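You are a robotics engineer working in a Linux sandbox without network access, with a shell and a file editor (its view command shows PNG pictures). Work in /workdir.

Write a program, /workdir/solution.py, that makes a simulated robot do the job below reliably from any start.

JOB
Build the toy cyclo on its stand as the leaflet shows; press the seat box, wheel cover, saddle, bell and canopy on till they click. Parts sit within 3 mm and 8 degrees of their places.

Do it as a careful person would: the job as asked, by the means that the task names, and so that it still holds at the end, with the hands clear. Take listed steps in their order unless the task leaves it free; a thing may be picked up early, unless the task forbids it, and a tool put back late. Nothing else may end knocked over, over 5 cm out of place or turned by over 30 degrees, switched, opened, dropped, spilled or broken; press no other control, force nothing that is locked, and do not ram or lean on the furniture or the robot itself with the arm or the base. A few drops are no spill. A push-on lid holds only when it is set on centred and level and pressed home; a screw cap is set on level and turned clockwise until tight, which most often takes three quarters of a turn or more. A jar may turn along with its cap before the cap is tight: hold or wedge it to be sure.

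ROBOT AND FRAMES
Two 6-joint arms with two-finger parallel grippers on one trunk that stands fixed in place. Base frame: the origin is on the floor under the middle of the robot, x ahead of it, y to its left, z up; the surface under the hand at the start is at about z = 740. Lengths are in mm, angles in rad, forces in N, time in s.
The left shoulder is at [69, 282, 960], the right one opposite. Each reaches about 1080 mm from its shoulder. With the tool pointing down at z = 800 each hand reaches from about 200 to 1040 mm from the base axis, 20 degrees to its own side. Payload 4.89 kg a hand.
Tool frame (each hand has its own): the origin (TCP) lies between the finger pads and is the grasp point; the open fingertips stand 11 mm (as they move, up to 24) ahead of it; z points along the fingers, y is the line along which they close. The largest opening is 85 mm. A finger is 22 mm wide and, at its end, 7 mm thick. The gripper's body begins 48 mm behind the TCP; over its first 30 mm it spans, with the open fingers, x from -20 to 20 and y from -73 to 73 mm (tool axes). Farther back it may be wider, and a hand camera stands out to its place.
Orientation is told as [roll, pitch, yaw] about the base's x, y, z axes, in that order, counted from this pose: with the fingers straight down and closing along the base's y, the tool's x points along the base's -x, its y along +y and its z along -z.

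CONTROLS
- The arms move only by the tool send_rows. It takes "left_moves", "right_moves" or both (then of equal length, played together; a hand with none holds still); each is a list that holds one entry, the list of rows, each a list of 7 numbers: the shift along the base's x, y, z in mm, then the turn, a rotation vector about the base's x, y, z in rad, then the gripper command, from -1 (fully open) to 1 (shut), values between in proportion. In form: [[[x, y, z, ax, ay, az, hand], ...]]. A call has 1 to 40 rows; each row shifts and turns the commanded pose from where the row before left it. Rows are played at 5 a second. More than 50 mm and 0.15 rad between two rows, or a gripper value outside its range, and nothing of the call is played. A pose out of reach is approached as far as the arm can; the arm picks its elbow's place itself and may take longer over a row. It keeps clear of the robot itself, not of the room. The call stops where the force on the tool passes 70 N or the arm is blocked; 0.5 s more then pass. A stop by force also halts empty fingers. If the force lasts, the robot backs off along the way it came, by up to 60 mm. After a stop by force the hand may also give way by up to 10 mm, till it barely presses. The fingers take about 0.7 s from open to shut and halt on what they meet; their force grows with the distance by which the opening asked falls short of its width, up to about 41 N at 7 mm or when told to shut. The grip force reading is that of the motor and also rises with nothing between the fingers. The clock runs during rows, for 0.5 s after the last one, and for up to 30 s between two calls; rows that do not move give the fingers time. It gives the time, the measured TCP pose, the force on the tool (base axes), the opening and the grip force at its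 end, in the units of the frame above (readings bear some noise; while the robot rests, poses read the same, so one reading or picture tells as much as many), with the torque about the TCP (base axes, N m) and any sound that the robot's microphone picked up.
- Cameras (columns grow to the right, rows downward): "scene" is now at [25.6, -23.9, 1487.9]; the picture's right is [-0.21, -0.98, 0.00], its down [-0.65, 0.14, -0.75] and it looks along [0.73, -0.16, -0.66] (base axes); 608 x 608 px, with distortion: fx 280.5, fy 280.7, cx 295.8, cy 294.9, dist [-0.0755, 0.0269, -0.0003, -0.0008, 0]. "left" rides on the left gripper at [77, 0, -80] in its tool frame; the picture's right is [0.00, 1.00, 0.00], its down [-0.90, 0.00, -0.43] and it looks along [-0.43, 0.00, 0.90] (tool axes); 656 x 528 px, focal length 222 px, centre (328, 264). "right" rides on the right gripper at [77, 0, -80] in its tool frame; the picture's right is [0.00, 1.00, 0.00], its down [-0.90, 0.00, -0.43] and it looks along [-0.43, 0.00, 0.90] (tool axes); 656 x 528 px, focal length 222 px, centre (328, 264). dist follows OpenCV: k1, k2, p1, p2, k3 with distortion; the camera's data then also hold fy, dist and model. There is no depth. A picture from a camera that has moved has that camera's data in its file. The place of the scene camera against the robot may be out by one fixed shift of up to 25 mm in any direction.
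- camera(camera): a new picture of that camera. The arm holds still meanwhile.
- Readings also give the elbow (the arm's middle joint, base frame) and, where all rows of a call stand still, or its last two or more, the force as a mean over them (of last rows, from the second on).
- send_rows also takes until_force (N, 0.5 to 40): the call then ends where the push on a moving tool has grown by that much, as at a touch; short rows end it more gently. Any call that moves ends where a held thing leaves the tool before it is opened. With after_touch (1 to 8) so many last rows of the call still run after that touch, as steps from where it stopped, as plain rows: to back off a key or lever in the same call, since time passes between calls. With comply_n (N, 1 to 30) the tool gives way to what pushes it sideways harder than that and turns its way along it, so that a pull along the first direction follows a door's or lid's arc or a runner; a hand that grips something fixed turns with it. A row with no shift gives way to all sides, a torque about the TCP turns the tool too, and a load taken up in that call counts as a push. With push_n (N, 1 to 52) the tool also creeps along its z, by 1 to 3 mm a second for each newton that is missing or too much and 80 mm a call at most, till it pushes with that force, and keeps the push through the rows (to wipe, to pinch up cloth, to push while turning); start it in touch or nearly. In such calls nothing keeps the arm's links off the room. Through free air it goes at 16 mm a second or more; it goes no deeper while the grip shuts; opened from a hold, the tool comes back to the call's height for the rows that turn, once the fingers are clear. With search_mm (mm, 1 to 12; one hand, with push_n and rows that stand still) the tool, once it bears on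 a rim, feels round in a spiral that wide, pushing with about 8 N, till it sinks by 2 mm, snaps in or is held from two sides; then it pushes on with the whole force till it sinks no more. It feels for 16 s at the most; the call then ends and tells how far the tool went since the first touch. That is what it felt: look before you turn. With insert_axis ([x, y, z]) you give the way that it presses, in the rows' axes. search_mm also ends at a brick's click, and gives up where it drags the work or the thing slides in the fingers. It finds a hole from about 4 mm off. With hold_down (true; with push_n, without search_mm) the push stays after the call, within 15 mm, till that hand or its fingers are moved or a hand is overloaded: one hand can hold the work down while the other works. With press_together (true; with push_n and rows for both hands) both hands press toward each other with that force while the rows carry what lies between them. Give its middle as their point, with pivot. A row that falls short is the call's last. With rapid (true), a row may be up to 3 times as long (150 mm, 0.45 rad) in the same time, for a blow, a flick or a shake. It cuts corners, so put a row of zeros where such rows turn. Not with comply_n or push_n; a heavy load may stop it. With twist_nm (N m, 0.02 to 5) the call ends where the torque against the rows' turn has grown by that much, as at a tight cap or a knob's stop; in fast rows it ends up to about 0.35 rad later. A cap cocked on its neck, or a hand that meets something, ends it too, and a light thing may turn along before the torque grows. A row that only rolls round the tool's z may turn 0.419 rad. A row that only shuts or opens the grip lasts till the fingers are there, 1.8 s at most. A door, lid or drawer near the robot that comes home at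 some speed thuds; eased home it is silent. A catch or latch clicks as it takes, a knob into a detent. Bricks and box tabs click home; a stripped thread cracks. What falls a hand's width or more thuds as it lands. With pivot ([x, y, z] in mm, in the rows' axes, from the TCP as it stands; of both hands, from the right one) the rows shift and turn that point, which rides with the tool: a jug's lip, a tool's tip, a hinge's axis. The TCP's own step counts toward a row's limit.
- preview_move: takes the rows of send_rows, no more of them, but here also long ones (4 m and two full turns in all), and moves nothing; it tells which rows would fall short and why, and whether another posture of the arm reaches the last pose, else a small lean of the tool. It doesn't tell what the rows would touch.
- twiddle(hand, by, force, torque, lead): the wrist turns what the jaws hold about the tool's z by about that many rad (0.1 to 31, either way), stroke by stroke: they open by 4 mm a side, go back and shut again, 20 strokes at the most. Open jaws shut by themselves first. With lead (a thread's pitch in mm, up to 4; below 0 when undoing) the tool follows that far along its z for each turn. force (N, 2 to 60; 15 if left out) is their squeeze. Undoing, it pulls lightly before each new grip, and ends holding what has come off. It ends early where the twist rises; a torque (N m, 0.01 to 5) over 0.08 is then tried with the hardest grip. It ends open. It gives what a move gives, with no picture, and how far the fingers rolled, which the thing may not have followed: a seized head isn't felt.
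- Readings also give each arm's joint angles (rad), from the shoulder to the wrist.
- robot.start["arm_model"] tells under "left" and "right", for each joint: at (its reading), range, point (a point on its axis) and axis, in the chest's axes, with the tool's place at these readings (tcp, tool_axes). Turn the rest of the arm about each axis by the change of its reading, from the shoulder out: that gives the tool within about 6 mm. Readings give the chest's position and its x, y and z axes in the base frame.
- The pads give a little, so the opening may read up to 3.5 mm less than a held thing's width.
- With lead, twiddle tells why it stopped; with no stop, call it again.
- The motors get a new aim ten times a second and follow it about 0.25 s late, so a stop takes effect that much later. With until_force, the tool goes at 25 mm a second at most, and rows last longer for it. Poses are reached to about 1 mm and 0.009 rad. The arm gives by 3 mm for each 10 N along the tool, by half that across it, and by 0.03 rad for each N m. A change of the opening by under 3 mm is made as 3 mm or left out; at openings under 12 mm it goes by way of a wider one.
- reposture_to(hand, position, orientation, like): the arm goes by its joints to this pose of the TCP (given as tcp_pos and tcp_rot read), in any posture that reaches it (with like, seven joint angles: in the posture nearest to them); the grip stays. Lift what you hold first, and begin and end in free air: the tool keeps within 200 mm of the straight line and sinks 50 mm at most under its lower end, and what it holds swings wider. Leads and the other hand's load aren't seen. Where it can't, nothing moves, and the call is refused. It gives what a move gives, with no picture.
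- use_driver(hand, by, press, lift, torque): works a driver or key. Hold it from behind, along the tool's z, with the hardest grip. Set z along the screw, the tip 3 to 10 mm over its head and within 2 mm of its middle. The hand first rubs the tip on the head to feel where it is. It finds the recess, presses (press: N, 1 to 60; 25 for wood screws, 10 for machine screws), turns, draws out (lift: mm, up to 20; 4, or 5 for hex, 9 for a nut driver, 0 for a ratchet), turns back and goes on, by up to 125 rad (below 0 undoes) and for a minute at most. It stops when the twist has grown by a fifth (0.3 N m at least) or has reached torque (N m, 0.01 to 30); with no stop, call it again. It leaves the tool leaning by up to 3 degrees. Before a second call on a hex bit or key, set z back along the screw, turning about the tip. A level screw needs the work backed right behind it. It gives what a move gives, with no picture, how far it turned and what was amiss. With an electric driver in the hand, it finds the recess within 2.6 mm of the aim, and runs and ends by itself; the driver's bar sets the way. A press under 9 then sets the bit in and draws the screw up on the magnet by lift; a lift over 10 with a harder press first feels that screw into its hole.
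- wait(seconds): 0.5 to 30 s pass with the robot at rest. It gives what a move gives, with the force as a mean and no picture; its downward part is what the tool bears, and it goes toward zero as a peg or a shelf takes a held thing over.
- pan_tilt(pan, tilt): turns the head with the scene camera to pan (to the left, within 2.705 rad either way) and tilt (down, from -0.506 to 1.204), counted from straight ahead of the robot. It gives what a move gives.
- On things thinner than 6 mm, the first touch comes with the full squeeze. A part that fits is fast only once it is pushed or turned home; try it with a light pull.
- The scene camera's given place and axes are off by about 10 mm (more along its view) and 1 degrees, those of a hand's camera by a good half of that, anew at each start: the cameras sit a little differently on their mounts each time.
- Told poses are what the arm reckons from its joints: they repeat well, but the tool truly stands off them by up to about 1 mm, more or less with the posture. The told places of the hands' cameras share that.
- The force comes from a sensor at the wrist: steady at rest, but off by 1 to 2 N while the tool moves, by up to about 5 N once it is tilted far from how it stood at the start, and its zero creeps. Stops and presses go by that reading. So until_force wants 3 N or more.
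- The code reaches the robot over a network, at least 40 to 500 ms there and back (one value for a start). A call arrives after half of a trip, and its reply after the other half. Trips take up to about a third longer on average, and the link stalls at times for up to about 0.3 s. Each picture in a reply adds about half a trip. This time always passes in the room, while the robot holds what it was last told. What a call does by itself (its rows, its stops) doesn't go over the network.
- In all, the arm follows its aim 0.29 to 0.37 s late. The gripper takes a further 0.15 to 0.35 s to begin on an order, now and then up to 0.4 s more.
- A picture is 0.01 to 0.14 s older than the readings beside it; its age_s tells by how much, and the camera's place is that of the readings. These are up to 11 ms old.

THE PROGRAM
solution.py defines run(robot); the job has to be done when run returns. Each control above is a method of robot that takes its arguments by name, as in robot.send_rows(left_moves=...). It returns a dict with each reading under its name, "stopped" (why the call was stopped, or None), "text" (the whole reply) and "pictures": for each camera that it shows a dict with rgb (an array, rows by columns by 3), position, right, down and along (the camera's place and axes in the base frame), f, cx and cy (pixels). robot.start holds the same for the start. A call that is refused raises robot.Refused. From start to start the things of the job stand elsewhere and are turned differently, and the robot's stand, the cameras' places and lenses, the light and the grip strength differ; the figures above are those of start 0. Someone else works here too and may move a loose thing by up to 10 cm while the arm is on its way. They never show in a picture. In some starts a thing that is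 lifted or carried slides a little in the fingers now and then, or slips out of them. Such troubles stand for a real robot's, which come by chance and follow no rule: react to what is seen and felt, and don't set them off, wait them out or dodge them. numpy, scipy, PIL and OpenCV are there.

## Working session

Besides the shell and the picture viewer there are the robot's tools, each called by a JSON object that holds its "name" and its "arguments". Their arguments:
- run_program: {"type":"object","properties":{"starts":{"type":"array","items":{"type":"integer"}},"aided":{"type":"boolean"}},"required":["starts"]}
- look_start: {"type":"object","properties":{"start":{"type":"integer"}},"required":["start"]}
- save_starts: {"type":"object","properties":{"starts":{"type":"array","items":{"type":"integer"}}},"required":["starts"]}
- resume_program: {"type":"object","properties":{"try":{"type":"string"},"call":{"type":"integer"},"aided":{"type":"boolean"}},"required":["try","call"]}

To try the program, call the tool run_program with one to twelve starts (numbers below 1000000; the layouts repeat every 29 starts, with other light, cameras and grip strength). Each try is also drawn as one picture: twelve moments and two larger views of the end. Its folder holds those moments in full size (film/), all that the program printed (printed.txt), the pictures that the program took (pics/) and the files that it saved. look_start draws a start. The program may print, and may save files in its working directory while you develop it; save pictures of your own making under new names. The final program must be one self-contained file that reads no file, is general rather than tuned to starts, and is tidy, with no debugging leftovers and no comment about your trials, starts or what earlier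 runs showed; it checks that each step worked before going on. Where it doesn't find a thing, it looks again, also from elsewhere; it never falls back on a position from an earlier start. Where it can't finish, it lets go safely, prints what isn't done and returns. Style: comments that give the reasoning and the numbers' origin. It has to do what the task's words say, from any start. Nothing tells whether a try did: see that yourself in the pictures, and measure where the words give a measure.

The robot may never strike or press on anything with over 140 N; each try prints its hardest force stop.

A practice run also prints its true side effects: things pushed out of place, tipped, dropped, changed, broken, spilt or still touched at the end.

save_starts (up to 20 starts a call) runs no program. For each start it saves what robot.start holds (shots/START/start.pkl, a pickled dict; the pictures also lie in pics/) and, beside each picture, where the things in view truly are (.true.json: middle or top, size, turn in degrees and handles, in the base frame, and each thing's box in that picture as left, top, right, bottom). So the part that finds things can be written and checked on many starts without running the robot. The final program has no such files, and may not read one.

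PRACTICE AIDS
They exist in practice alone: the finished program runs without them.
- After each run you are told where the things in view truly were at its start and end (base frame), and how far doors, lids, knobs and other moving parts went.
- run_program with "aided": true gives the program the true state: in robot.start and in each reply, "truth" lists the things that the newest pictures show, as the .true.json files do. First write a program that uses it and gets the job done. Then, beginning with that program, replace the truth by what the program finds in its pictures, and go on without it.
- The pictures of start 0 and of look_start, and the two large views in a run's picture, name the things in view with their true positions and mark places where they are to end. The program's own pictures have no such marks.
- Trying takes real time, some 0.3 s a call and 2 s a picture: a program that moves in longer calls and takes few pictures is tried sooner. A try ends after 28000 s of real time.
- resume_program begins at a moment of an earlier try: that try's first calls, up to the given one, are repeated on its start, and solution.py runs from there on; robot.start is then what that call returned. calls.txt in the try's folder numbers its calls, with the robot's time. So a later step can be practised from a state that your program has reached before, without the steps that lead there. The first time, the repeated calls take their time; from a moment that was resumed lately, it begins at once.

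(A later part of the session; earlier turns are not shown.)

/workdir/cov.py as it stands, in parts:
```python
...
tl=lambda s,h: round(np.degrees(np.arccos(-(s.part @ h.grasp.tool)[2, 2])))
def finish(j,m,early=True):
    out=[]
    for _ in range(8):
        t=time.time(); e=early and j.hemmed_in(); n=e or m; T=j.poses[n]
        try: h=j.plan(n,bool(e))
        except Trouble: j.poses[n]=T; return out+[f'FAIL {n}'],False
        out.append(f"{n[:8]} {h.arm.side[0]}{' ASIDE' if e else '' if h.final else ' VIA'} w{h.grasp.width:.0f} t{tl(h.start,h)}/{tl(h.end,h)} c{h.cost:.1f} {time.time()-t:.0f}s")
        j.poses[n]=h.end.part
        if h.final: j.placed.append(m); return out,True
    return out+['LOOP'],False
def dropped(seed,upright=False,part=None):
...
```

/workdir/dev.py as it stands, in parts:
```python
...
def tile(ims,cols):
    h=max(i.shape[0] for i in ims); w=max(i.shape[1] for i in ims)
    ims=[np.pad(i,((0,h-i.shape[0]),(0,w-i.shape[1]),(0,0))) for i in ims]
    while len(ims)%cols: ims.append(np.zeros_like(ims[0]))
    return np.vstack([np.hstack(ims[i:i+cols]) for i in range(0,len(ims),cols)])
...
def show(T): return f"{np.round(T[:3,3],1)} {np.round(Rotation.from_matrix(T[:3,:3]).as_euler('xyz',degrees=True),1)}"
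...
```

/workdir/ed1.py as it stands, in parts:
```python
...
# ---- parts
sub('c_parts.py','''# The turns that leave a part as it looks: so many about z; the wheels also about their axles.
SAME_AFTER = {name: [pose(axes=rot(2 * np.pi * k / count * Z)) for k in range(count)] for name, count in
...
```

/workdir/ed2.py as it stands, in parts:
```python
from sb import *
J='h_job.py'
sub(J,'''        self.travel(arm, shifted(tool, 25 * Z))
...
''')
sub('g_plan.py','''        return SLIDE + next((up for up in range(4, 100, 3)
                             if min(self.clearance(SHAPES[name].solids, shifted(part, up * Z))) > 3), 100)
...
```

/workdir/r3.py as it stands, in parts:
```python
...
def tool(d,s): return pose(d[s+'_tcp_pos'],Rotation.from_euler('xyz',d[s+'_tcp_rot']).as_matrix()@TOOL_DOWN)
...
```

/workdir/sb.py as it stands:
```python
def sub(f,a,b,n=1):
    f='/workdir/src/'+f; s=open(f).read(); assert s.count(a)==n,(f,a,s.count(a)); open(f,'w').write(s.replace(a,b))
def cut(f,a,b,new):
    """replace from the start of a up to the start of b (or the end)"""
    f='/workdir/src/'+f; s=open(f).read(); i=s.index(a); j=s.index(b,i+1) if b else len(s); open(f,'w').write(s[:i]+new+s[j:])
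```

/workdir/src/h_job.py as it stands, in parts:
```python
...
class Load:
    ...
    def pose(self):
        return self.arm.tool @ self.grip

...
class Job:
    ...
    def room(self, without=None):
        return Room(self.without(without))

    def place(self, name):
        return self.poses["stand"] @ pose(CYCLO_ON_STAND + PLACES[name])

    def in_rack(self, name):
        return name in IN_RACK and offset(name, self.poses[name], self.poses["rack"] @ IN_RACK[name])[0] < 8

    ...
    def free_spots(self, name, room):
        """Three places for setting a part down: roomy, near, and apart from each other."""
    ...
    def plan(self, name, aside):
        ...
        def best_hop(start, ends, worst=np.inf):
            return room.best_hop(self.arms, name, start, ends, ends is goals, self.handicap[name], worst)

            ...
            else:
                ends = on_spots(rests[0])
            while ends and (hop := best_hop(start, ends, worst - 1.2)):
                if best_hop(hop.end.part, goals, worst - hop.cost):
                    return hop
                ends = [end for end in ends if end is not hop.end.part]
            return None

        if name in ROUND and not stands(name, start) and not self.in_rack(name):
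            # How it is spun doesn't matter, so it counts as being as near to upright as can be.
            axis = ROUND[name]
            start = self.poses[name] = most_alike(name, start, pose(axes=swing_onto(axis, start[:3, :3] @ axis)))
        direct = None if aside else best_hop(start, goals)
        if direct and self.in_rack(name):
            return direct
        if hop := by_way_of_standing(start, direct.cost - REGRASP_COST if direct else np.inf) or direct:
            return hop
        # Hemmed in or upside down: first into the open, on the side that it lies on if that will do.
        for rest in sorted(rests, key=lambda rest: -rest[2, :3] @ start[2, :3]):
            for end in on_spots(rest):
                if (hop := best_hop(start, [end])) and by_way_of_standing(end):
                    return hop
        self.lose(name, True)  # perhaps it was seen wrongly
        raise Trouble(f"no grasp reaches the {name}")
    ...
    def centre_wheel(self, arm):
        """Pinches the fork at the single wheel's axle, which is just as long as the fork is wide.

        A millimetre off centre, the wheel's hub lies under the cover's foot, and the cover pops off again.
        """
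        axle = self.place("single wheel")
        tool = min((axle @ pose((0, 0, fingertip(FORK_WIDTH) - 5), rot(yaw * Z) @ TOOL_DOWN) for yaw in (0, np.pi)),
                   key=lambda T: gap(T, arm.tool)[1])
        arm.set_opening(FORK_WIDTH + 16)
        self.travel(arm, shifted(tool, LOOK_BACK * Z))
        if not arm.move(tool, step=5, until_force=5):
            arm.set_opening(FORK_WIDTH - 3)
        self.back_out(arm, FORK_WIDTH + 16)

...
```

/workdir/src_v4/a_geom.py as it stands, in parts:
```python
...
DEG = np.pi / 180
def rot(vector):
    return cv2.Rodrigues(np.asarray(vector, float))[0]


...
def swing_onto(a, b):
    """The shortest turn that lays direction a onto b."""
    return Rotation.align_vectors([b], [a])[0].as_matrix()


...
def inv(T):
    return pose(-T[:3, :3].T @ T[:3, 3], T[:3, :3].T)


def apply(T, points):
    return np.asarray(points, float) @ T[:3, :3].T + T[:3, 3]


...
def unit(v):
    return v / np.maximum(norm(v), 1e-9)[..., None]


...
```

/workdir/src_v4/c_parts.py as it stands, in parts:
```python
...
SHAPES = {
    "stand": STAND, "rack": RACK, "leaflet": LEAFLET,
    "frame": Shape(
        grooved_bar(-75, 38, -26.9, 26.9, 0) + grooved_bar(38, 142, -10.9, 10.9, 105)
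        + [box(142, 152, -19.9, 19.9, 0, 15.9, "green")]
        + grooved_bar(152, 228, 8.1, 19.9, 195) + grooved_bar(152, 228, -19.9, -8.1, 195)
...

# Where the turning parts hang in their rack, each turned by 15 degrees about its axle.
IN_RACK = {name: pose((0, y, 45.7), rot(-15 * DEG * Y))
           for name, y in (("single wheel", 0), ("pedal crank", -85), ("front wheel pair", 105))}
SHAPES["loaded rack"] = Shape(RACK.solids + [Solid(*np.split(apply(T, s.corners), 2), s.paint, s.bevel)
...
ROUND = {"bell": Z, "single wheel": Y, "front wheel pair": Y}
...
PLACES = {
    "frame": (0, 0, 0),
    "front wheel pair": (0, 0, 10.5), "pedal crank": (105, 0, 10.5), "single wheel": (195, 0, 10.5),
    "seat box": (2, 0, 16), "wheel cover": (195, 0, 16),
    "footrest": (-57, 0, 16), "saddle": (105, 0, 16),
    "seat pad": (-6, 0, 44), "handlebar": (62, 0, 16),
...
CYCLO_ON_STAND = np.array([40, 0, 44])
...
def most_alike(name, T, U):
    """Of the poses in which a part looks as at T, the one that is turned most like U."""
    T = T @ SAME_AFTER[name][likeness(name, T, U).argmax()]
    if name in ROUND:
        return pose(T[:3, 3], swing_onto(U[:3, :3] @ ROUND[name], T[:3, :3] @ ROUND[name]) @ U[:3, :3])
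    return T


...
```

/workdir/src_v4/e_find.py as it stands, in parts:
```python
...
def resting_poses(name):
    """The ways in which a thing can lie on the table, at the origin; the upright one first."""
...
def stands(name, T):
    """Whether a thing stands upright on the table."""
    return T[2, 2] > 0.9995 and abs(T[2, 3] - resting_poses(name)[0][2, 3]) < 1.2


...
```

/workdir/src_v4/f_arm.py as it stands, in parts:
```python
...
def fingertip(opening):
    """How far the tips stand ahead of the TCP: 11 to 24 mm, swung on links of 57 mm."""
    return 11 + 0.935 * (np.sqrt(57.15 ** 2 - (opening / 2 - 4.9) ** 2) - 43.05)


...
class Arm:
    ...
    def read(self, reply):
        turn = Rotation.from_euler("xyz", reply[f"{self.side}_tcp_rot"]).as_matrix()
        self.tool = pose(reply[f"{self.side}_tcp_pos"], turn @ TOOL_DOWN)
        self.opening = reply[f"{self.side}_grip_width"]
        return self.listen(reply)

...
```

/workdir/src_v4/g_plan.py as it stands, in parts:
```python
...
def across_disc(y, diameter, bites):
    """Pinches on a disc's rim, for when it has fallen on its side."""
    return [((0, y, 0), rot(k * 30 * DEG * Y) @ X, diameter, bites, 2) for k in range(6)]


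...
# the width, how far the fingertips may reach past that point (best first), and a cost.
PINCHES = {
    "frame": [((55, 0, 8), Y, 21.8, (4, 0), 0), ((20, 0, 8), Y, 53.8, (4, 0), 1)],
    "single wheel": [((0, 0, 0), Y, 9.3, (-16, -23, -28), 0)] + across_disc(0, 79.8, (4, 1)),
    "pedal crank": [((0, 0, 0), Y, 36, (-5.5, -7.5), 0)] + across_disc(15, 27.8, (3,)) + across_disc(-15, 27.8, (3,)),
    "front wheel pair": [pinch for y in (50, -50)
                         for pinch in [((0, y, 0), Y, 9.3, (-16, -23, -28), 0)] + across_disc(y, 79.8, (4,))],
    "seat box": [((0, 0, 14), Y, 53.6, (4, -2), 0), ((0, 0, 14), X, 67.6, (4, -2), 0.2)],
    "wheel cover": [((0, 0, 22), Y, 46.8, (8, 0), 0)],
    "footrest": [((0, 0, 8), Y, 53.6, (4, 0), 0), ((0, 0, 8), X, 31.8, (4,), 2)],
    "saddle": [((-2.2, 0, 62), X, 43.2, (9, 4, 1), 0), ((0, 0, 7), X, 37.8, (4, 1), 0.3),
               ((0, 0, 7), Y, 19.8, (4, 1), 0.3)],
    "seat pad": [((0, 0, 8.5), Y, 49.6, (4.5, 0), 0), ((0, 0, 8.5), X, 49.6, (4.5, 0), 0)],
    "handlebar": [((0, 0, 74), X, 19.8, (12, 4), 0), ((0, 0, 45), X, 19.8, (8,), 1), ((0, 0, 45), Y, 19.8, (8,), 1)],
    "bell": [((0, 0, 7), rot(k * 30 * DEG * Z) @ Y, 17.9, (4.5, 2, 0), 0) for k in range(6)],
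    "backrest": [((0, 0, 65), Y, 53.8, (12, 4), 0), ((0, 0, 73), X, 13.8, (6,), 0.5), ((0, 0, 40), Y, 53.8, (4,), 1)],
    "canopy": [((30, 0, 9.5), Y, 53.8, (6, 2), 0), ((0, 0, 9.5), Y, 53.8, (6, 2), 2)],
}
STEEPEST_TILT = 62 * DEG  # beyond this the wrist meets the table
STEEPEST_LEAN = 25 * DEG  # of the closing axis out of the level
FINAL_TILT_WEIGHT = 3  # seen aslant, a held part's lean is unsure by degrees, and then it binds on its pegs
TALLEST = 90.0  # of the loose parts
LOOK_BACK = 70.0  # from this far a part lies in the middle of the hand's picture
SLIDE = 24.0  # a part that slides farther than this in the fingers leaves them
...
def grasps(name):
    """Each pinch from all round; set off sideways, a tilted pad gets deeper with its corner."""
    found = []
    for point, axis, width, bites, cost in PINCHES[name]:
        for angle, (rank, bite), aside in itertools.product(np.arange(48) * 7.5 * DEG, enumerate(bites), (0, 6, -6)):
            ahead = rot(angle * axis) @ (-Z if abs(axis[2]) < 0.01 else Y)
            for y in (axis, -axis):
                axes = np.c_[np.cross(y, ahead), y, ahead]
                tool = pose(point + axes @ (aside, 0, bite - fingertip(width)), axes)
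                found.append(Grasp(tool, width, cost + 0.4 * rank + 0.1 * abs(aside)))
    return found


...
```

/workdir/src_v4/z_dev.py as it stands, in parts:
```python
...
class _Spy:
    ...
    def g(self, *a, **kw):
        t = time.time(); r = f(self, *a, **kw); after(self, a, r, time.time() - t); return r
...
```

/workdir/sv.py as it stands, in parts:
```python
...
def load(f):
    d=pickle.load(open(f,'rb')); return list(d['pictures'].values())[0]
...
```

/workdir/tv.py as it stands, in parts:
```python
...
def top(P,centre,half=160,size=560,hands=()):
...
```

```bash
cd /workdir && for s in 60 62; do echo == $s; cut -c1-230 runs/020_start$s/printed.txt; done
```

```text
== 60
   mounts ['[ 0.9  2.6 -6.6] [ 0.7  0.7 -0.5]', '[-3.9  0.2 -6.3] [-0.3  0.2 -0.9]'] stand [570.1 172.3 740.2] [  0.1   0.  -90. ]
[28] footrest: right via [ 409. -150.  740.] [0. 0. 0.] w=53.6 open 64/74 tilt 45/45 cost 7.1 at [ 599. -211.] (10.0s)
[45] frame: left FINAL w=21.8 open 29/42 tilt 0/0 cost 1.8 at [708. 224.] (2.4s)
[66] front wheel pair: left FINAL w=9.3 open 29/29 tilt 15/0 cost 1.4 at [715. 424.] (0.8s)
[86] pedal crank: left FINAL w=36 open 56/56 tilt 15/0 cost 1.9 at [525. 426.] (1.6s)
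   [97] SLID [-0.49  0.06  4.26] [-0.09 -0.57  0.12] shift [ 0.14  0.07 -0.12] sup 0.48/12 0.56/22 0.55/21 0.51/15 of 120
[105] single wheel: left FINAL w=9.3 open 29/29 tilt 14/0 cost 1.9 at [610. 426.] (2.4s)
[126] seat box: left FINAL w=67.6 open 85/82 tilt 0/0 cost 1.5 at [419. -15.] (0.8s)
   [129] find seat box (1 views, 1, 1s) area 0.92 edges 0.53/156 [451.3  75.7 740. ] [   0.     0.  -158.2] mid [451.  76. 759.] {'centre': [451.0, 75.0, 759.0], 'yaw': -158.0, 'tilt': 0}
seat box: the seat box isn't where it was
   [136] find seat box (3 views, 1, 1s) area 0.98 edges 0.59/234 [451.4  75.7 740. ] [   0.     0.  -158.2] mid [451.  76. 759.] {'centre': [451.0, 75.0, 759.0], 'yaw': -158.0, 'tilt': 0}
[136] seat box: left FINAL w=53.6 open 74/59 tilt 0/0 cost 2.0 at [451.  76.] (3.2s)
   [147] SLID [ 0.07  0.11 -0.5 ] [-0.06  1.27 -0.08] shift [-0.11  0.15  0.17] sup 0.48/14 0.49/31 0.02/-75 0.13/-38 0.12/-62 of 133
   HEARD 160 snap 8
[162] wheel cover: right FINAL w=46.8 open 67/67 tilt 0/0 cost 1.0 at [ 447. -347.] (0.2s)
   [180] touch 4 N at [-0.23 -0.06  6.53]
   HEARD 197 snap 22
[200] footrest: left FINAL w=53.6 open 74/74 tilt 0/0 cost 1.6 at [ 409. -150.] (1.3s)
   [211] grip [0.29 0.24 0.31] [-0.07  3.61  0.07] shift [ 0.39 -0.07 -0.47] sup 0.80/43 of 80
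   [214] grip [-0.06 -0.28  0.91] [ 0.15 -3.37  0.05] shift [ 0.43  0.05 -0.13] sup 0.95/35 of 81
   [218] touch 4 N at [ 0.45  0.47 10.64]
   [219] touch 6 N at [ 0.05 -0.18 10.65]
   [226] touch 4 N at [ 0.09  0.87 10.08]
   [227] touch 6 N at [ 0.09  0.87 10.18]
   [234] touch 4 N at [-0.28  0.69 10.68]
   [235] touch 6 N at [-0.28  0.81 10.58]
   [242] touch 4 N at [0.38 0.17 9.15]
   [243] touch 6 N at [-0.02  0.2   9.25]
   [245] SLID [ 1.12 -0.17 -2.66] [ 0.13  2.14 -0.24] shift [-0.19 -0.76  0.17] sup 0.65/37 0.75/48 0.03/-25 0.04/-50 0.52/-12 of 82
   [250] touch 4 N at [-0.19 -0.08 12.74]
   [251] touch 6 N at [-0.19 -0.08 12.74]
   [258] touch 4 N at [ 0.07  0.12 12.95]
   [259] touch 6 N at [ 0.07  0.22 12.95]
footrest: the footrest doesn't go onto its pegs
[268] footrest: left FINAL w=53.6 open 74/74 tilt 0/0 cost 1.6 at [ 409. -150.] (0.9s)
   [284] SLID [ 0.53 -0.06  0.21] [ 0.16 -3.15 -0.04] shift [-0.44 -0.86 -0.08] sup 0.28/7 0.28/24 0.09/-33 0.14/6 0.03/-23 of 51
footrest: the footrest isn't recognised in the fingers
[294] footrest: left FINAL w=53.6 open 74/74 tilt 0/0 cost 2.3 at [ 409. -150.] (1.3s)
[312] saddle: right via [ 405.  -122.8  740. ] [ 0.  0. 90.] w=43.2 open 63/63 tilt 46/45 cost 7.2 at [ 657. -379.] (2.1s)
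[329] saddle: right FINAL w=43.2 open 63/63 tilt 0/0 cost 1.0 at [ 405. -123.] (0.2s)
   [341] SLID [-0.45  0.19 -1.21] [-0.24  1.27  0.01] shift [ 1.04 -0.59 -0.03] sup 0.72/15 0.71/33 0.12/-5 0.31/11 0.11/-4 of 59
   HEARD 357 snap 22
[359] seat pad: right FINAL w=49.6 open 70/64 tilt 0/0 cost 1.6 at [ 768. -203.] (2.9s)
   [369] SLID [-3.61  0.16  6.03] [ -0.03 -14.79  -0.08] shift [ 0.49 -0.49  0.01] sup 0.79/-4 0.83/-2 0.31/-9 0.00/-37 0.74/5 of 13
   [372] SLID [ 2.09 -0.29 -4.76] [ 0.1  11.86 -0.23] shift [ 0.78 -0.28  0.16] sup 0.72/6 0.74/4 0.39/-13 0.87/14 of 53
   [378] touch 4 N at [0.46 0.93 0.11]
[381] handlebar: right FINAL w=19.8 open 40/40 tilt 0/0 cost 2.2 at [ 536. -267.] (4.3s)
   [398] touch 4 N at [-0.1   0.23  8.63]
   [399] touch 6 N at [-0.1   0.13  8.33]
[409] bell: right FINAL w=17.9 open 38/38 tilt 0/0 cost 1.7 at [ 712. -297.] (8.4s)
   [431] seat bell [-0.27  0.9  -0.39] [ 0.3 -0.1 -0.2] sup 0.30/48
   HEARD 437 snap 12
[439] backrest: right FINAL w=53.8 open 74/74 tilt 0/0 cost 1.2 at [ 677. -191.] (0.2s)
[459] canopy: left FINAL w=53.8 open 74/74 tilt 0/0 cost 1.7 at [685.  39.] (2.4s)
   HEARD 477 snap 8
   [483] seat canopy [-0.65  0.   -0.05] [ 0.05 -0.38  0.18] sup 0.96/515
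   [486] seat canopy [-0.24 -0.09 -0.41] [-0.2  -0.06  0.02] sup 0.95/304
The cyclo is built.
calls 489 sim 1193s real 1367s off: []
== 62
   mounts ['[-1.9  7.4  4.2] [-0.1 -0.3  0.2]', '[0.4 1.  6.3] [-0.2  0.5  0.3]'] stand [669.8  72.4 739.9] [ -0.  -0. -90.]
[28] frame: left FINAL w=21.8 open 42/42 tilt 0/0 cost 1.5 at [559. 149.] (2.5s)
[47] front wheel pair: left FINAL w=9.3 open 29/29 tilt 15/0 cost 1.4 at [815. 325.] (0.6s)
   [60] SLID [ 0.87 -0.39  3.41] [ 0.13 -3.5   0.13] shift [-0.14  0.12  0.18] sup 0.65/70 0.71/90 0.73/95 0.71/92 of 339
   [68] seat front wheel pair [ 0.43  0.24 -1.71] [-1.15 -0.12 -0.2 ] sup 0.73/311
[68] pedal crank: left FINAL w=36 open 56/56 tilt 15/0 cost 2.0 at [624. 326.] (2.2s)
[87] single wheel: left FINAL w=9.3 open 29/29 tilt 15/0 cost 2.2 at [710. 326.] (1.7s)
[107] seat box: right FINAL w=67.6 open 85/82 tilt 0/0 cost 1.5 at [ 578. -420.] (0.5s)
   [127] seat seat box [0.26 0.88 1.25] [0.38 0.07 0.02] sup 0.67/132
   HEARD 132 snap 8
[134] wheel cover: right FINAL w=46.8 open 67/67 tilt 0/0 cost 1.0 at [ 540. -180.] (0.2s)
   [145] SLID [-0.68 -0.29  6.78] [ 0.16 -0.33 -0.21] shift [ 0.24 -0.5   0.33] sup 0.45/12 0.74/54 0.12/-46 0.76/56 0.77/58 of 135
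   [150] touch 4 N at [-0.61  0.07  5.92]
   HEARD 168 snap 30
[171] footrest: right FINAL w=53.6 open 61/74 tilt 0/0 cost 2.1 at [ 766. -105.] (2.9s)
   [189] touch 4 N at [-0.29 -0.04  9.58]
[193] saddle: right via [480.  -22.8 740. ] [ 0.  0. 90.] w=43.2 open 63/63 tilt 46/45 cost 7.2 at [ 861. -120.] (1.7s)
[210] saddle: right FINAL w=43.2 open 63/63 tilt 0/0 cost 0.9 at [480. -23.] (0.2s)
   HEARD 236 snap 12
[238] seat pad: right FINAL w=49.6 open 70/64 tilt 0/0 cost 1.3 at [ 729. -295.] (0.6s)
   [249] SLID [-1.4   0.12  4.73] [-0.05  0.13 -0.05] shift [ 0.4  -0.53 -0.37] sup 0.50/-2 0.80/5 0.37/-14 0.08/-20 0.57/-9 of 13
[257] handlebar: right FINAL w=19.8 open 40/40 tilt 0/0 cost 2.0 at [ 835. -316.] (1.1s)
   HEARD 268 thud 
   STOP 268 stopped in row 27 (right hand): the held thing left the tool; the commanded pose is now the measured [ 834.7 -316.7  768.4] [-0.  -0.3 92.5]
handlebar: stopped in row 27 (right hand): the held thing left the tool; the commanded pose is now the measured one
   [277] find handlebar (3 views, 4t, 4s) area 0.70 edges 0.70/331 [ 826.7 -197.5  750.2] [-132.    89.4  -96.2] mid [ 863. -171.  750.] {'centre': [863.0, -171.0, 750.0], 'yaw': -144.0, 'tilt': 90}
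handlebar: no grasp reaches the handlebar
   [284] find handlebar (3 views, 4t, 3s) area 0.67 edges 0.66/368 [ 826.9 -197.7  750.2] [-128.4   89.3  -92.6] mid [ 863. -171.  750.] {'centre': [863.0, -171.0, 750.0], 'yaw': -144.0, 'tilt': 90}
handlebar: no grasp reaches the handlebar
   [291] find handlebar (3 views, 4t, 4s) area 0.67 edges 0.66/369 [ 827.  -197.6  750.4] [-141.7   89.1 -105.9] mid [ 863. -171.  750.] {'centre': [863.0, -171.0, 750.0], 'yaw': -144.0, 'tilt': 90}
handlebar: no grasp reaches the handlebar
   [298] find handlebar (3 views, 4t, 4s) area 0.68 edges 0.64/370 [ 826.9 -197.6  750.1] [-104.1   89.   -68.2] mid [ 863. -171.  750.] {'centre': [863.0, -171.0, 750.0], 'yaw': -144.0, 'tilt': 90}
handlebar: no grasp reaches the handlebar
   [305] find handlebar (3 views, 4t, 5s) area 0.68 edges 0.64/368 [ 827.  -197.7  749.9] [-142.2   89.8 -106.3] mid [ 863. -172.  750.] {'centre': [863.0, -171.0, 750.0], 'yaw': -144.0, 'tilt': 90}
handlebar: no grasp reaches the handlebar
   [312] find handlebar (3 views, 4t, 4s) area 0.68 edges 0.67/367 [ 826.8 -197.5  750.2] [-126.3   89.4  -90.4] mid [ 863. -171.  750.] {'centre': [863.0, -171.0, 750.0], 'yaw': -144.0, 'tilt': 90}
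handlebar: no grasp reaches the handlebar
   [319] find handlebar (3 views, 4t, 5s) area 0.67 edges 0.64/377 [ 826.8 -197.6  750.4] [133.9 -89.2  82. ] mid [ 863. -171.  750.] {'centre': [863.0, -171.0, 750.0], 'yaw': -144.0, 'tilt': 90}
handlebar: no grasp reaches the handlebar
gave up on the handlebar
Not done: handlebar, bell, backrest, canopy.
calls 320 sim 796s real 892s off: ['single wheel [ 1.  -1.4  0.6] tilt 15', 'handlebar [ 193.1 -141.4  -94.6] tilt 90', 'bell [ 248.1 -203.4 -140.1] tilt 0', 'backrest [ -50.9 -284.8  -88.5] tilt 0', 'canopy [ 115.2  149.6 -168.5]
```

```bash
cd /workdir && cp -r src src_v5 && python3 - <<'E'
from sb import *
cut('g_plan.py','PINCHES = {','STEEPEST_TILT','''PINCHES = {
    "frame": [((55, 0, 8), Y, 21.8, (4, 0), 0), ((20, 0, 8), Y, 53.8, (4, 0), 1), ((105, 0, 8), Y, 21.8, (4,), 4)],
    "single wheel": [((0, 0, 0), Y, 9.3, (-16, -23, -28), 0)] + across_disc(0, 79.8, (4, 1)),
    "pedal crank": [((0, 0, 0), Y, 36, (-5.5, -7.5), 0)] + across_disc(15, 27.8, (3,)) + across_disc(-15, 27.8, (3,)),
    "front wheel pair": [pinch for y in (50, -50)
                         for pinch in [((0, y, 0), Y, 9.3, (-16, -23, -28), 0)] + across_disc(y, 79.8, (4,))],
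    "seat box": [((0, 0, 14), Y, 53.6, (4, -2, -7), 0), ((0, 0, 14), X, 67.6, (4, -2, -7), 0.2)],
    "wheel cover": [((0, 0, 22), Y, 46.8, (8, 0, -8), 0)],
    "footrest": [((0, 0, 8), Y, 53.6, (4, 0), 0), ((-14, 0, 26), Y, 53.6, (11, 5), 1.5), ((0, 0, 8), X, 31.8, (4,), 2)]
                + [((-17.4, y, 29), unit(np.array((0.93, 0, 0.37))), 5.8, (6, 2), 3) for y in (0, 17, -17)],
    "saddle": [((-2.2, 0, 62), X, 43.2, (9, 4, 1), 0), ((0, 0, 7), X, 37.8, (4, 1), 0.3),
               ((0, 0, 7), Y, 19.8, (4, 1), 0.3), ((0, 0, 33), X, 10, (5,), 2), ((0, 0, 33), Y, 10, (5,), 2)],
    "seat pad": [((0, 0, 8.5), axis, 49.6, (4.5, 0, -5), 0) for axis in (Y, X)],
    "handlebar": [((0, 0, 74), X, 19.8, (12, 4), 0)] + [((0, 0, z), axis, 19.8, (8, 4, 0), cost)
                                                      for axis in (X, Y) for z, cost in ((45, 1), (20, 2))],
    "bell": [((0, 0, 7), rot(k * 30 * DEG * Z) @ Y, 17.9, (4.5, 2, 0), 0) for k in range(6)],
    "backrest": [((0, 0, 65), Y, 53.8, (12, 4, 0, -4), 0), ((0, 0, 73), X, 13.8, (6,), 0.5),
                 ((0, 0, 40), Y, 53.8, (4, 0, -4), 1), ((-2.5, 0, 44), X, 18.7, (4, -10), 2)],
    "canopy": [((30, 0, 9.5), Y, 53.8, (6, 2, -4), 0), ((0, 0, 9.5), Y, 53.8, (6, 2, -4), 2),
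               ((-28, 0, 9.5), Y, 53.8, (6, 2, -4), 4), ((34, 0, 9.5), Z, 19, (4, -10), 3)],
}
''')
sub('g_plan.py','ahead = rot(angle * axis) @ (-Z if abs(axis[2]) < 0.01 else Y)','ahead = rot(angle * axis) @ (-Z if abs(axis[2]) < 0.01 else Y)')
s=open('cov.py').read()
s=s.replace("""def finish(j,m,early=True):""","""def patch(n,g):
    sh=SHAPES[n]; p=apply(inv(g.tool),sh.skin); nn=sh.skin_normal@g.tool[:3,:3]; tip=fingertip(g.width)
    on=(abs(p[:,0])<11)&(p[:,2]<tip)&(p[:,2]>tip-38)
    return min(sh.skin_area[on&(k*nn[:,1]>0.85)&(k*p[:,1]>g.width/2-1.2)].sum() for k in (1,-1))
def finish(j,m,early=True):""")
s=s.replace("c{h.cost:.1f} {time","a{patch(n,h.grasp):.0f} c{h.cost:.1f} {time")
open('cov.py','w').write(s)
E
(timeout 570 python3 cov.py drop 0,100 > cov_d0.txt 2>&1 &) ; timeout 40 python3 cov.py nominal 9,10;  timeout 40 python3 cov.py nominal 10,11; timeout 480 python3 cov.py drop 100,200 > cov_d1.txt 2>&1; sort -k3,4 cov_d0.txt cov_d1.txt | cut -c1-200
```

```text
9 frame l w22 t0/0 a171 c2.6 14s | single w l w9 t8/8 a324 c3.0 2s | footrest r w54 t0/0 a153 c2.8 0s
10 saddle r ASIDE w10 t10/5 a117 c4.1 20s | frame l w22 t0/0 a261 c1.5 3s
0 ok  backrest [ 0. -1.  0.] z0  r VIA w14 t0/0 a360 c2.7 12s |  r VIA w14 t45/45 a189 c7.5 12s |  r w54 t0/0 a351 c0.9 0s
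124 ok  backrest [-0.  0. -1.] z0  r VIA w19 t38/52 a648 c8.1 7s |  r VIA w14 t30/60 a216 c7.9 4s |  r w54 t0/0 a351 c0.9 0s
20 ok  backrest [-0.  0. -1.] z-0  r VIA w54 t45/45 a117 c6.9 4s |  r VIA w54 t45/45 a108 c6.9 0s |  r w54 t0/0 a351 c0.9 0s
33 ok  backrest [-0.  0. -1.] z0  r VIA w54 t45/45 a117 c6.9 3s |  r VIA w54 t30/60 a81 c7.3 2s |  r w54 t0/0 a351 c0.9 0s
122 ok  backrest [0. 1. 0.] z0  r VIA w19 t30/60 a648 c8.1 1s |  r w54 t0/0 a351 c1.0 0s
13 ok  backrest [0. 0. 1.] z0  r w54 t0/0 a351 c0.9 0s
32 ok  backrest [0. 0. 1.] z0  r w54 t0/0 a351 c1.0 0s
18 ok  backrest [1. 0. 0.] z0  r VIA w54 t37/52 a243 c7.0 8s |  r w54 t0/0 a351 c0.9 0s
26 ok  backrest [1. 0. 0.] z-0  r VIA w54 t38/52 a234 c6.2 1s |  r w54 t0/0 a351 c1.0 0s
2 ok  bell [0. 0. 1.] z12  l w18 t15/15 a68 c4.6 19s
3 ok  bell [0. 0. 1.] z12  r w18 t0/0 a84 c1.9 9s
15 ok  canopy [-1.  0.  0.] z0  l VIA w54 t0/0 a692 c4.2 9s |  l VIA w54 t45/45 a117 c10.5 9s |  r w54 t0/0 a333 c1.4 0s
7 ok  canopy [-1.  0.  0.] z0  l VIA w54 t45/45 a198 c6.7 3s |  l w54 t0/0 a333 c1.3 0s
29 ok  canopy [0. 0. 1.] z-0  l w54 t0/0 a234 c1.8 3s
39 ok  canopy [0. 1. 0.] z0  l VIA w19 t30/60 a423 c9.9 6s |  r VIA w54 t37/52 a234 c6.4 4s |  r w54 t0/0 a333 c1.3 0s
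1 ok  footrest [-0.6  0.  -0.8] z12  r VIA w54 t55/0 a135 c10.0 8s |  l VIA w54 t45/45 a162 c7.6 4s |  l w54 t0/0 a261 c1.3 0s
25 ok  footrest [-0.6  0.  -0.8] z0  l VIA w54 t10/45 a288 c4.3 3s |  r VIA w54 t45/45 a261 c6.7 1s |  r w54 t0/0 a261 c1.6 0s
111 ok  footrest [-1.  0.  0.] z-0  r VIA w54 t0/0 a342 c1.2 4s |  r VIA w54 t37/53 a117 c9.7 4s |  r w54 t0/0 a261 c1.4 0s
108 ok  frame [-1.  0.  0.] z0  l w54 t60/30 a270 c9.6 1s
34 ok  frame [-1.  0.  0.] z0  l w54 t60/30 a270 c9.6 1s
123 ok  frame [1. 0. 0.] z0  l w54 t60/30 a279 c9.6 5s
23 ok  frame [1. 0. 0.] z0  l w54 t60/30 a279 c9.6 2s
27 ok  frame [1. 0. 0.] z0  l w54 t60/30 a279 c9.6 4s
107 ok  front wheel pair [ 0. -1.  0.] z0  l w80 t60/30 a135 c12.4 23s
11 ok  front wheel pair [0. 0. 1.] z0  l w9 t0/0 a513 c1.1 0s
117 ok  front wheel pair [ 0. -1.  0.] z0  l w80 t60/30 a135 c12.4 26s
14 ok  front wheel pair [ 0. -1.  0.] z-0  l w80 t60/30 a135 c12.4 40s
30 ok  front wheel pair [ 0. -1.  0.] z0  l w80 t60/30 a135 c12.4 27s
35 ok  front wheel pair [0. 0. 1.] z-0  l w9 t0/0 a522 c0.9 0s
100 ok  handlebar [ 0.   0.3 -1. ] z0  r VIA w20 t43/56 a270 c7.1 105s |  r w20 t57/8 a207 c6.6 5s
104 ok  handlebar [ 0.   0.3 -1. ] z0  r VIA w20 t43/56 a270 c7.0 61s |  r w20 t57/8 a135 c7.2 10s
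17 ok  handlebar [ 0.   0.3 -1. ] z0  r VIA w20 t50/48 a243 c6.9 61s |  r w20 t57/8 a135 c7.2 9s
112 ok  pedal crank [-0.6  0.8  0. ] z-0  l VIA w28 t24/33 a45 c6.3 3s |  l w36 t60/45 a63 c17.1 0s
114 ok  pedal crank [0.6 0.  0.8] z0  l w36 t26/8 a99 c3.7 4s
37 ok  pedal crank [-0.2  0.  -1. ] z0  l VIA w36 t26/60 a99 c7.4 14s |  l w36 t60/45 a81 c17.7 0s
109 ok  saddle [ 0.  -1.   0.1] z0  r VIA w43 t25/60 a117 c5.8 3s |  r w43 t0/0 a117 c0.9 0s
19 ok  saddle [ 0.  -1.   0.1] z0  r VIA w43 t5/5 a117 c1.2 3s |  r VIA w43 t40/45 a99 c5.7 2s |  r w43 t0/0 a117 c0.9 0s
106 ok  saddle [-0.  0. -1.] z0  r VIA w20 t60/35 a252 c10.8 15s |  r VIA w20 t33/52 a117 c7.4 2s |  r w43 t0/0 a117 c0.9 0s
110 ok  saddle [-0.  0. -1.] z0  r VIA w20 t45/46 a279 c6.1 11s |  r VIA w20 t44/45 a117 c7.3 10s |  r w43 t0/0 a117 c0.9 0s
31 ok  saddle [-0.  0. -1.] z0  r VIA w20 t45/46 a279 c6.3 10s |  r VIA w20 t29/60 a144 c10.4 7s |  r w43 t0/0 a117 c1.0 0s
16 ok  saddle [-1.  0.  0.] z0  r VIA w20 t31/31 a198 c5.3 10s |  r VIA w20 t44/45 a117 c7.3 9s |  r w43 t0/0 a117 c0.9 0s
103 ok  saddle [0.  1.  0.1] z0  r VIA w43 t25/60 a117 c5.8 2s |  r w43 t0/0 a117 c0.9 0s
12 ok  saddle [0.  1.  0.1] z0  r VIA w43 t40/45 a99 c5.7 2s |  r w43 t0/0 a117 c0.9 0s
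101 ok  seat box [-0.9  0.  -0.4] z0  r VIA w54 t4/4 a684 c1.0 4s |  r VIA w54 t56/60 a657 c8.5 5s |  r w68 t0/0 a369 c1.6 2s
120 ok  seat box [1. 0. 0.] z0  r VIA w54 t45/45 a513 c5.7 5s |  l w68 t0/0 a369 c1.5 1s
24 ok  seat box [0. 0. 1.] z0  r w68 t0/0 a369 c1.4 1s
36 ok  seat box [ 0. -1.  0.] z0  r VIA w68 t45/45 a495 c6.4 2s |  l w68 t0/0 a369 c1.4 1s
115 ok  seat pad [1. 0. 0.] z-0  r VIA w50 t0/0 a450 c0.9 3s |  r VIA w50 t37/52 a225 c6.4 4s |  r w50 t0/0 a279 c1.3 1s
28 ok  seat pad [0. 0. 1.] z0  r w50 t0/0 a261 c1.3 0s
41 ok  seat pad [1. 0. 0.] z0  r VIA w50 t0/0 a450 c0.9 4s |  r VIA w50 t52/38 a216 c6.2 4s |  r w50 t0/0 a279 c1.3 1s
5 ok  seat pad [1. 0. 0.] z-0  r VIA w50 t52/38 a216 c6.2 3s |  r w50 t0/0 a279 c1.5 0s
105 ok  single wheel [-0.3  0.9 -0.3] z0  l VIA w80 t16/54 a72 c8.9 17s |  l w9 t60/45 a225 c14.6 3s
113 ok  single wheel [-0.3  0.9 -0.3] z0  l VIA w80 t30/40 a135 c7.9 28s |  l w9 t15/0 a513 c2.0 1s
116 ok  single wheel [-0.3  0.9 -0.3] z0  l VIA w80 t23/47 a144 c8.1 34s |  l w9 t15/0 a513 c2.3 1s
121 ok  single wheel [-0.3  0.9 -0.3] z0  l VIA w80 t30/40 a135 c7.9 36s |  l w9 t15/0 a513 c2.0 1s
21 ok  single wheel [-0.3  0.9 -0.3] z0  l VIA w80 t30/40 a126 c7.9 19s |  l w9 t60/45 a225 c14.6 2s
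38 ok  single wheel [-0.3  0.9 -0.3] z-0  l VIA w80 t35/47 a45 c9.9 48s |  l w9 t60/45 a243 c14.7 2s
119 ok  wheel cover [0. 0. 1.] z12  l VIA w47 t45/45 a387 c8.5 5s |  r w47 t0/0 a594 c1.2 0s
22 BAD bell [-0.  0. -1.] z0  bell
10 BAD bell [-0.9 -0.5 -0. ] z12  bell
4 BAD handlebar [ 0.   0.3 -1. ] z12 dlebar
8 BAD handlebar [1. 0. 0.] z0 dlebar
40 BAD saddle [1.  0.  0.1] z12 addle
102 BAD wheel cover [ 0.1  0.  -1. ] z0 el cover
118 BAD wheel cover [0. 1. 0.] z0 el cover
125 BAD wheel cover [0. 1. 0.] z0 el cover
6 BAD wheel cover [ 0.1  0.  -1. ] z0 el cover
9 BAD wheel cover [0. 1. 0.] z0 el cover
```

```bash
cd /workdir && cat > t20.py <<'E'
from cov import *
ims=[]
for s in eval(sys.argv[1]):
    j,part=dropped(s,len(sys.argv)>2); ims.append(top(j.poses,apply(j.poses[part],SHAPES[part].middle),size=420))
cv2.imwrite('v/a.png',tile(ims,3))
E
rm -f v/a.png; python3 t20.py 22,10,4,8,40; grep -h -i 'wheel\|crank' runs/020_start6[047]/*.txt | grep -v 'FINAL' | cut -c1-250 | head -20; ls runs/020_start60 | grep -v 'look\|state'
```

```text
   [67] seat front wheel pair [-0.48  1.7  -1.57] [ 1.3  -0.04  0.15] sup 0.53/304
wheel cover: the wheel cover isn't fast
wheel cover: the wheel cover isn't fast
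wheel cover: the wheel cover isn't fast
[209] wheel cover: right via [ 430. -175.  740.] [ 0.  0. 90.] w=46.8 open 67/67 tilt 0/0 cost 1.0 at [ 620. -113.] (1.0s)
   [229] find single wheel (1 views, 2t, 1s) area 0.71 edges 0.46/47 [ 620.9 -116.   789.2] [  4.7  24.5 -90.1] mid [ 621. -116.  789.] {'centre': [620.0, -114.0, 795.0], 'yaw': 90.0, 'tilt': 15}
wheel cover: the single wheel lies otherwise than planned
   [232] find single wheel (1 views, 2t, 1s) area 0.55 edges 0.48/140 [ 618.9 -114.8  798.1] [ -0.7   6.6 -88. ] mid [ 619. -115.  798.] {'centre': [620.0, -114.0, 795.0], 'yaw': 90.0, 'tilt': 15}
single wheel: the single wheel lies otherwise than planned
   [235] find single wheel (1 views, 2t, 1s) area 0.51 edges 0.61/83 [ 619.7 -114.1  798.7] [-2.8  1.5 91.3] mid [ 620. -114.  799.] {'centre': [620.0, -114.0, 795.0], 'yaw': 90.0, 'tilt': 15}
wheel cover: the wheel cover isn't fast
wheel cover: the wheel cover isn't fast
wheel cover: the wheel cover isn't fast
[324] wheel cover: right via [ 430. -175.  740.] [ 0.  0. 90.] w=46.8 open 67/67 tilt 0/0 cost 1.0 at [ 620. -113.] (1.6s)
   [344] find single wheel (1 views, 2t, 1s) area 0.29 edges 0.54/123 [ 619.5 -113.6  795. ] [  1.9  -1.3 -87.7] mid [ 619. -114.  795.] {'centre': [620.0, -113.0, 795.0], 'yaw': -90.0, 'tilt': 15}
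   [363] seat single wheel [ 1.94  0.78 -0.05] [-1.95 -0.13 -1.28] sup 0.58/126
wheel cover: the wheel cover isn't fast
wheel cover: the wheel cover isn't fast
wheel cover: the wheel cover isn't fast
[434] wheel cover: right via [ 430. -175.  740.] [ 0.  0. 90.] w=46.8 open 67/67 tilt 0/0 cost 1.0 at [ 620. -113.] (1.0s)
calls.txt
film
film.png
pics
printed.txt
solution.py
track.txt
```

View /workdir/v/a.png

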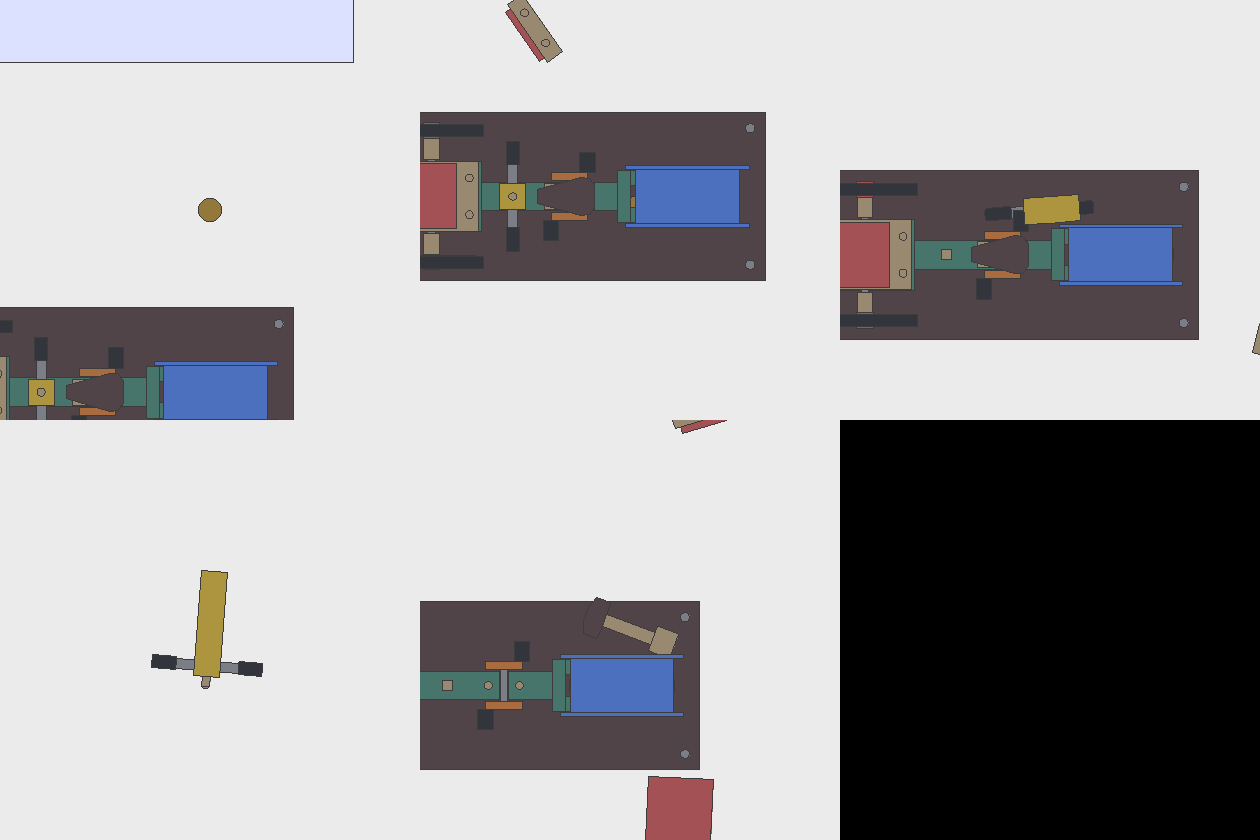

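```bash
cd /workdir && cat > t21.py <<'E'
from dev import *
for r in sorted(glob.glob('runs/01[25]_*')+glob.glob('runs/020_*')):
    fs=sorted(glob.glob(r+'/look*.pkl'))
    if not fs: continue
    out=[]
    for n in IN_RACK:
        seq=[]
        for f in fs:
            t=pickle.load(open(f,'rb'))['truth'].get(n)
            if t and (not seq or seq[-1]!=(t['yaw'],t['tilt'])): seq.append((t['yaw'],t['tilt']))
        out.append(f"{n[:6]} "+' '.join(f"{y:.0f}/{t}" for y,t in seq[:12]))
    print(r,' | '.join(out))
E
python3 t21.py; ls start0 start0/pics; python3 -c "
import json;d=json.load(open('/workdir/shots/0/pics/'+sorted(__import__('os').listdir('/workdir/shots/0/pics'))[-1])) if 0 else None"; ls shots/0 shots/0/pics
```

```text
start0:
pics

start0/pics:
000_left.json
000_left.png
000_right.json
000_right.png
000_scene.json
000_scene.png
shots/0:
pics
start.pkl

shots/0/pics:
000_left.json
000_left.png
000_left.true.json
000_right.json
000_right.png
000_right.true.json
000_scene.json
000_scene.png
000_scene.true.jsonTraceback (most recent call last):
  File "/workdir/t21.py", line 9, in <module>
    t=pickle.load(open(f,'rb'))['truth'].get(n)
      ~~~~~~~~~~~~~~~~~~~~~~~~~^^^^^^^^^
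KeyError: 'truth'
```

```bash
cd /workdir && sed -i "s/\['truth'\].get(n)/.get('truth',{}).get(n)/" t21.py && python3 t21.py; python3 -c "
import json;d=json.load(open('/workdir/shots/0/pics/000_scene.true.json'))
print(json.dumps(d)[:3500])"
```

```text
runs/012_start32 single  | pedal   | front  
runs/012_start34 single  | pedal   | front  
runs/015_start32 single -90/15 90/1 90/15 | pedal  -90/15 -90/1 -89/1 -90/15 | front  -90/15 89/31 90/31 90/45
runs/015_start36 single -90/15 90/0 91/0 91/1 91/8 91/9 90/15 | pedal  -90/15 90/1 90/15 | front  -90/15 -90/30 -89/30 -90/15
runs/015_start40 single -90/15 90/1 90/0 90/15 | pedal  -90/15 90/1 90/0 90/10 90/11 90/15 | front  -90/15 -90/30 -91/30 -90/45
runs/015_start51 single -90/15 90/3 90/6 90/7 90/15 | pedal  -90/15 90/1 90/14 90/15 | front  -90/15 -90/32 -91/37 -90/45
runs/020_start59 single -90/15 -90/1 -90/0 -90/15 | pedal  -90/15 90/1 90/15 | front  -90/15 -90/29 -90/15
runs/020_start60 single -90/15 90/1 90/15 | pedal  -90/15 90/1 90/0 90/12 90/15 | front  -90/15 -90/30 -90/45
runs/020_start62 single -90/15 90/1 90/15 | pedal  -90/15 90/1 90/10 90/11 90/15 | front  -90/15 90/30 91/33 90/45
runs/020_start64 single -90/15 90/1 90/0 90/2 90/3 90/15 -90/14 -90/13 -90/15 90/15 91/15 90/15 | pedal  -90/15 90/0 90/15 | front  -90/15 90/29 90/15 89/15 90/15
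runs/020_start67 single -90/15 90/0 90/15 | pedal  -90/15 -90/1 -90/16 -90/15 | front  -90/15 -90/30 -89/30 -90/45
runs/020_start68 single -90/15 -90/0 -90/6 -90/7 -90/9 -90/15 | pedal  -90/15 -90/0 -90/1 -90/15 | front  -90/15 90/30 90/15
{"time_s": 0.0, "things": [{"name": "cyclo frame", "centre": [610.0, 113.0, 753.0], "size": [303.0, 54.0, 26.0], "yaw": 174.0, "tilt": 0, "foot_top_z": [740.0, 766.0], "box": [207, 324, 232, 404]}, {"name": "front wheel pair", "centre": [815.0, 274.0, 786.0], "size": [80.0, 110.0, 80.0], "yaw": -90.0, "tilt": 15, "foot_top_z": [737.0, 835.0], "box": [160, 297, 186, 331]}, {"name": "pedal crank", "centre": [625.0, 276.0, 786.0], "size": [40.0, 68.0, 28.0], "yaw": -90.0, "tilt": 15, "foot_top_z": [767.0, 805.0], "box": [159, 347, 174, 368]}, {"name": "single wheel", "centre": [710.0, 276.0, 786.0], "size": [80.0, 40.0, 80.0], "yaw": -90.0, "tilt": 15, "foot_top_z": [737.0, 835.0], "box": [156, 328, 182, 345]}, {"name": "footrest", "centre": [802.0, -330.0, 760.0], "size": [40.0, 54.0, 40.0], "yaw": 121.0, "tilt": 0, "foot_top_z": [740.0, 780.0], "box": [323, 290, 339, 307]}, {"name": "handlebar", "centre": [753.0, -402.0, 784.0], "size": [20.0, 84.0, 89.0], "yaw": -113.0, "tilt": 0, "foot_top_z": [740.0, 829.0], "box": [350, 285, 358, 309]}, {"name": "seat pad", "centre": [805.0, -46.0, 748.0], "size": [50.0, 50.0, 17.0], "yaw": -30.0, "tilt": 0, "foot_top_z": [740.0, 757.0], "box": [252, 304, 269, 318]}, {"name": "backrest", "centre": [786.0, -210.0, 784.0], "size": [19.0, 54.0, 89.0], "yaw": -107.0, "tilt": 0, "foot_top_z": [740.0, 829.0], "box": [300, 298, 305, 314]}, {"name": "seat box", "centre": [879.0, -179.0, 759.0], "size": [68.0, 54.0, 38.0], "yaw": 82.0, "tilt": 0, "foot_top_z": [740.0, 778.0], "box": [282, 285, 298, 299]}, {"name":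 "wheel cover", "centre": [855.0, -503.0, 761.0], "size": [94.0, 47.0, 43.0], "yaw": 166.0, "tilt": 0, "foot_top_z": [740.0, 782.0], "box": [359, 277, 374, 295]}, {"name": "saddle", "centre": [722.0, -554.0, 753.0], "size": [44.0, 30.0, 68.0], "yaw": 111.0, "tilt": 90, "foot_top_z": [734.0, 772.0], "box": [382, 297, 401, 312]}, {"name": "bell", "centre": [630.0, -461.0, 748.0], "size": [18.0, 18.0, 16.0], "yaw": 117.0, "tilt": 0, "foot_top_z": [740.0, 756.0], "box": [377, 323, 383, 330]}, {"name": "canopy", "centre": [830.0, 72.0, 749.0], "size": [82.0, 54.0, 19.0], "yaw": 20.0, "tilt": 0, "foot_top_z": [740.0, 759.0], "box": [219, 301, 241, 322]}]}
```

```bash
cd /workdir && python3 - <<'E'
from sb import *
sub('h_job.py','''        return self.poses["stand"] @ pose(CYCLO_ON_STAND + PLACES[name])''','''        return self.poses["stand"] @ pose(CYCLO_ON_STAND + PLACES[name], AXLE_AT_REST if name in IN_RACK else np.eye(3))''')
sub('c_parts.py','''# Where the turning parts hang in their rack, each turned by 15 degrees about its axle.
IN_RACK = {name: pose((0, y, 45.7), rot(-15 * DEG * Y))
''','''# Where the turning parts hang in their rack. Their axles come to rest turned by 15 degrees.
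AXLE_AT_REST = rot(-15 * DEG * Y)
IN_RACK = {name: pose((0, y, 45.7), AXLE_AT_REST)
''')
sub('h_job.py','''        axle = self.place("single wheel")
''','''        axle = self.poses["stand"] @ pose(CYCLO_ON_STAND + PLACES["single wheel"])
''')
sub('h_job.py','''        if name in ROUND and not stands(name, start) and not self.in_rack(name):
            # How it is spun doesn't matter, so it counts as being as near to upright as can be.
            axis = ROUND[name]
            start = self.poses[name] = most_alike(name, start, pose(axes=swing_onto(axis, start[:3, :3] @ axis)))
        direct = None if aside else best_hop(start, goals)
        if direct and self.in_rack(name):
            return direct
''','''        if name in ROUND and not stands(name, start):
            # How it is spun doesn't matter, so it counts as being spun as in its place.
            start = self.poses[name] = most_alike(name, start, goals[0])
        direct = None if aside else best_hop(start, goals)
        if direct and self.in_rack(name) and direct.cost < 9:  # only a crank that hangs askew gains by another hop
            return direct
''')
E
cat > t22.py <<'E'
from cov import *
for s in (8,22):
    j,m=dropped(s); T=j.poses[m]; room=j.room(without=m); print(m,show(T),room.wall, j.free_spots(m,room))
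    h=room.best_hop(j.arms,m,T,[T],False,0); print(h and (h.arm.side,h.cost,tl(h.start,h)))
    sp=j.free_spots(m,room)
    for rest in resting_poses(m):
        ends=[pose((*spot, 0), rot(k * np.pi / 4 * Z)) @ rest for spot in sp for k in range(8)]
        h=room.best_hop(j.arms,m,T,ends,False,0); print('  ',rest[2,:3],h and (h.arm.side,h.cost,tl(h.start,h),tl(h.end,h)))
E
python3 t22.py
```

```text
handlebar [ 856.1 -508.5  749.9] [ -4.6 -90.    0. ] 1206.0893620739973 [array([ 780, -400]), array([ 630, -250]), array([705, 175])]
('right', np.float64(1.9090909090909092), 0)
   [0. 0. 1.] None
   [1. 0. 0.] ('right', np.float64(1.9090909090909092), 0, 0)
   [0.   0.9  0.43] None
   [ 0.    0.29 -0.96] ('right', np.float64(8.051171686280252), 30, 61)
bell [ 958.8 -208.6  756.4] [-180.     0.  -108.3] 1255.9157715363344 [array([655, -50]), array([ 680, -325]), array([705, 150])]
('right', np.float64(1.2509276437847874), 8)
   [0. 0. 1.] None
   [-0.  0. -1.] ('right', np.float64(1.2509276437847874), 8, 8)
   [-0.87 -0.5  -0.  ] None<sys>:0: UserWarning: Gimbal lock detected. Setting third angle to zero since it is not possible to uniquely determine all angles.
```

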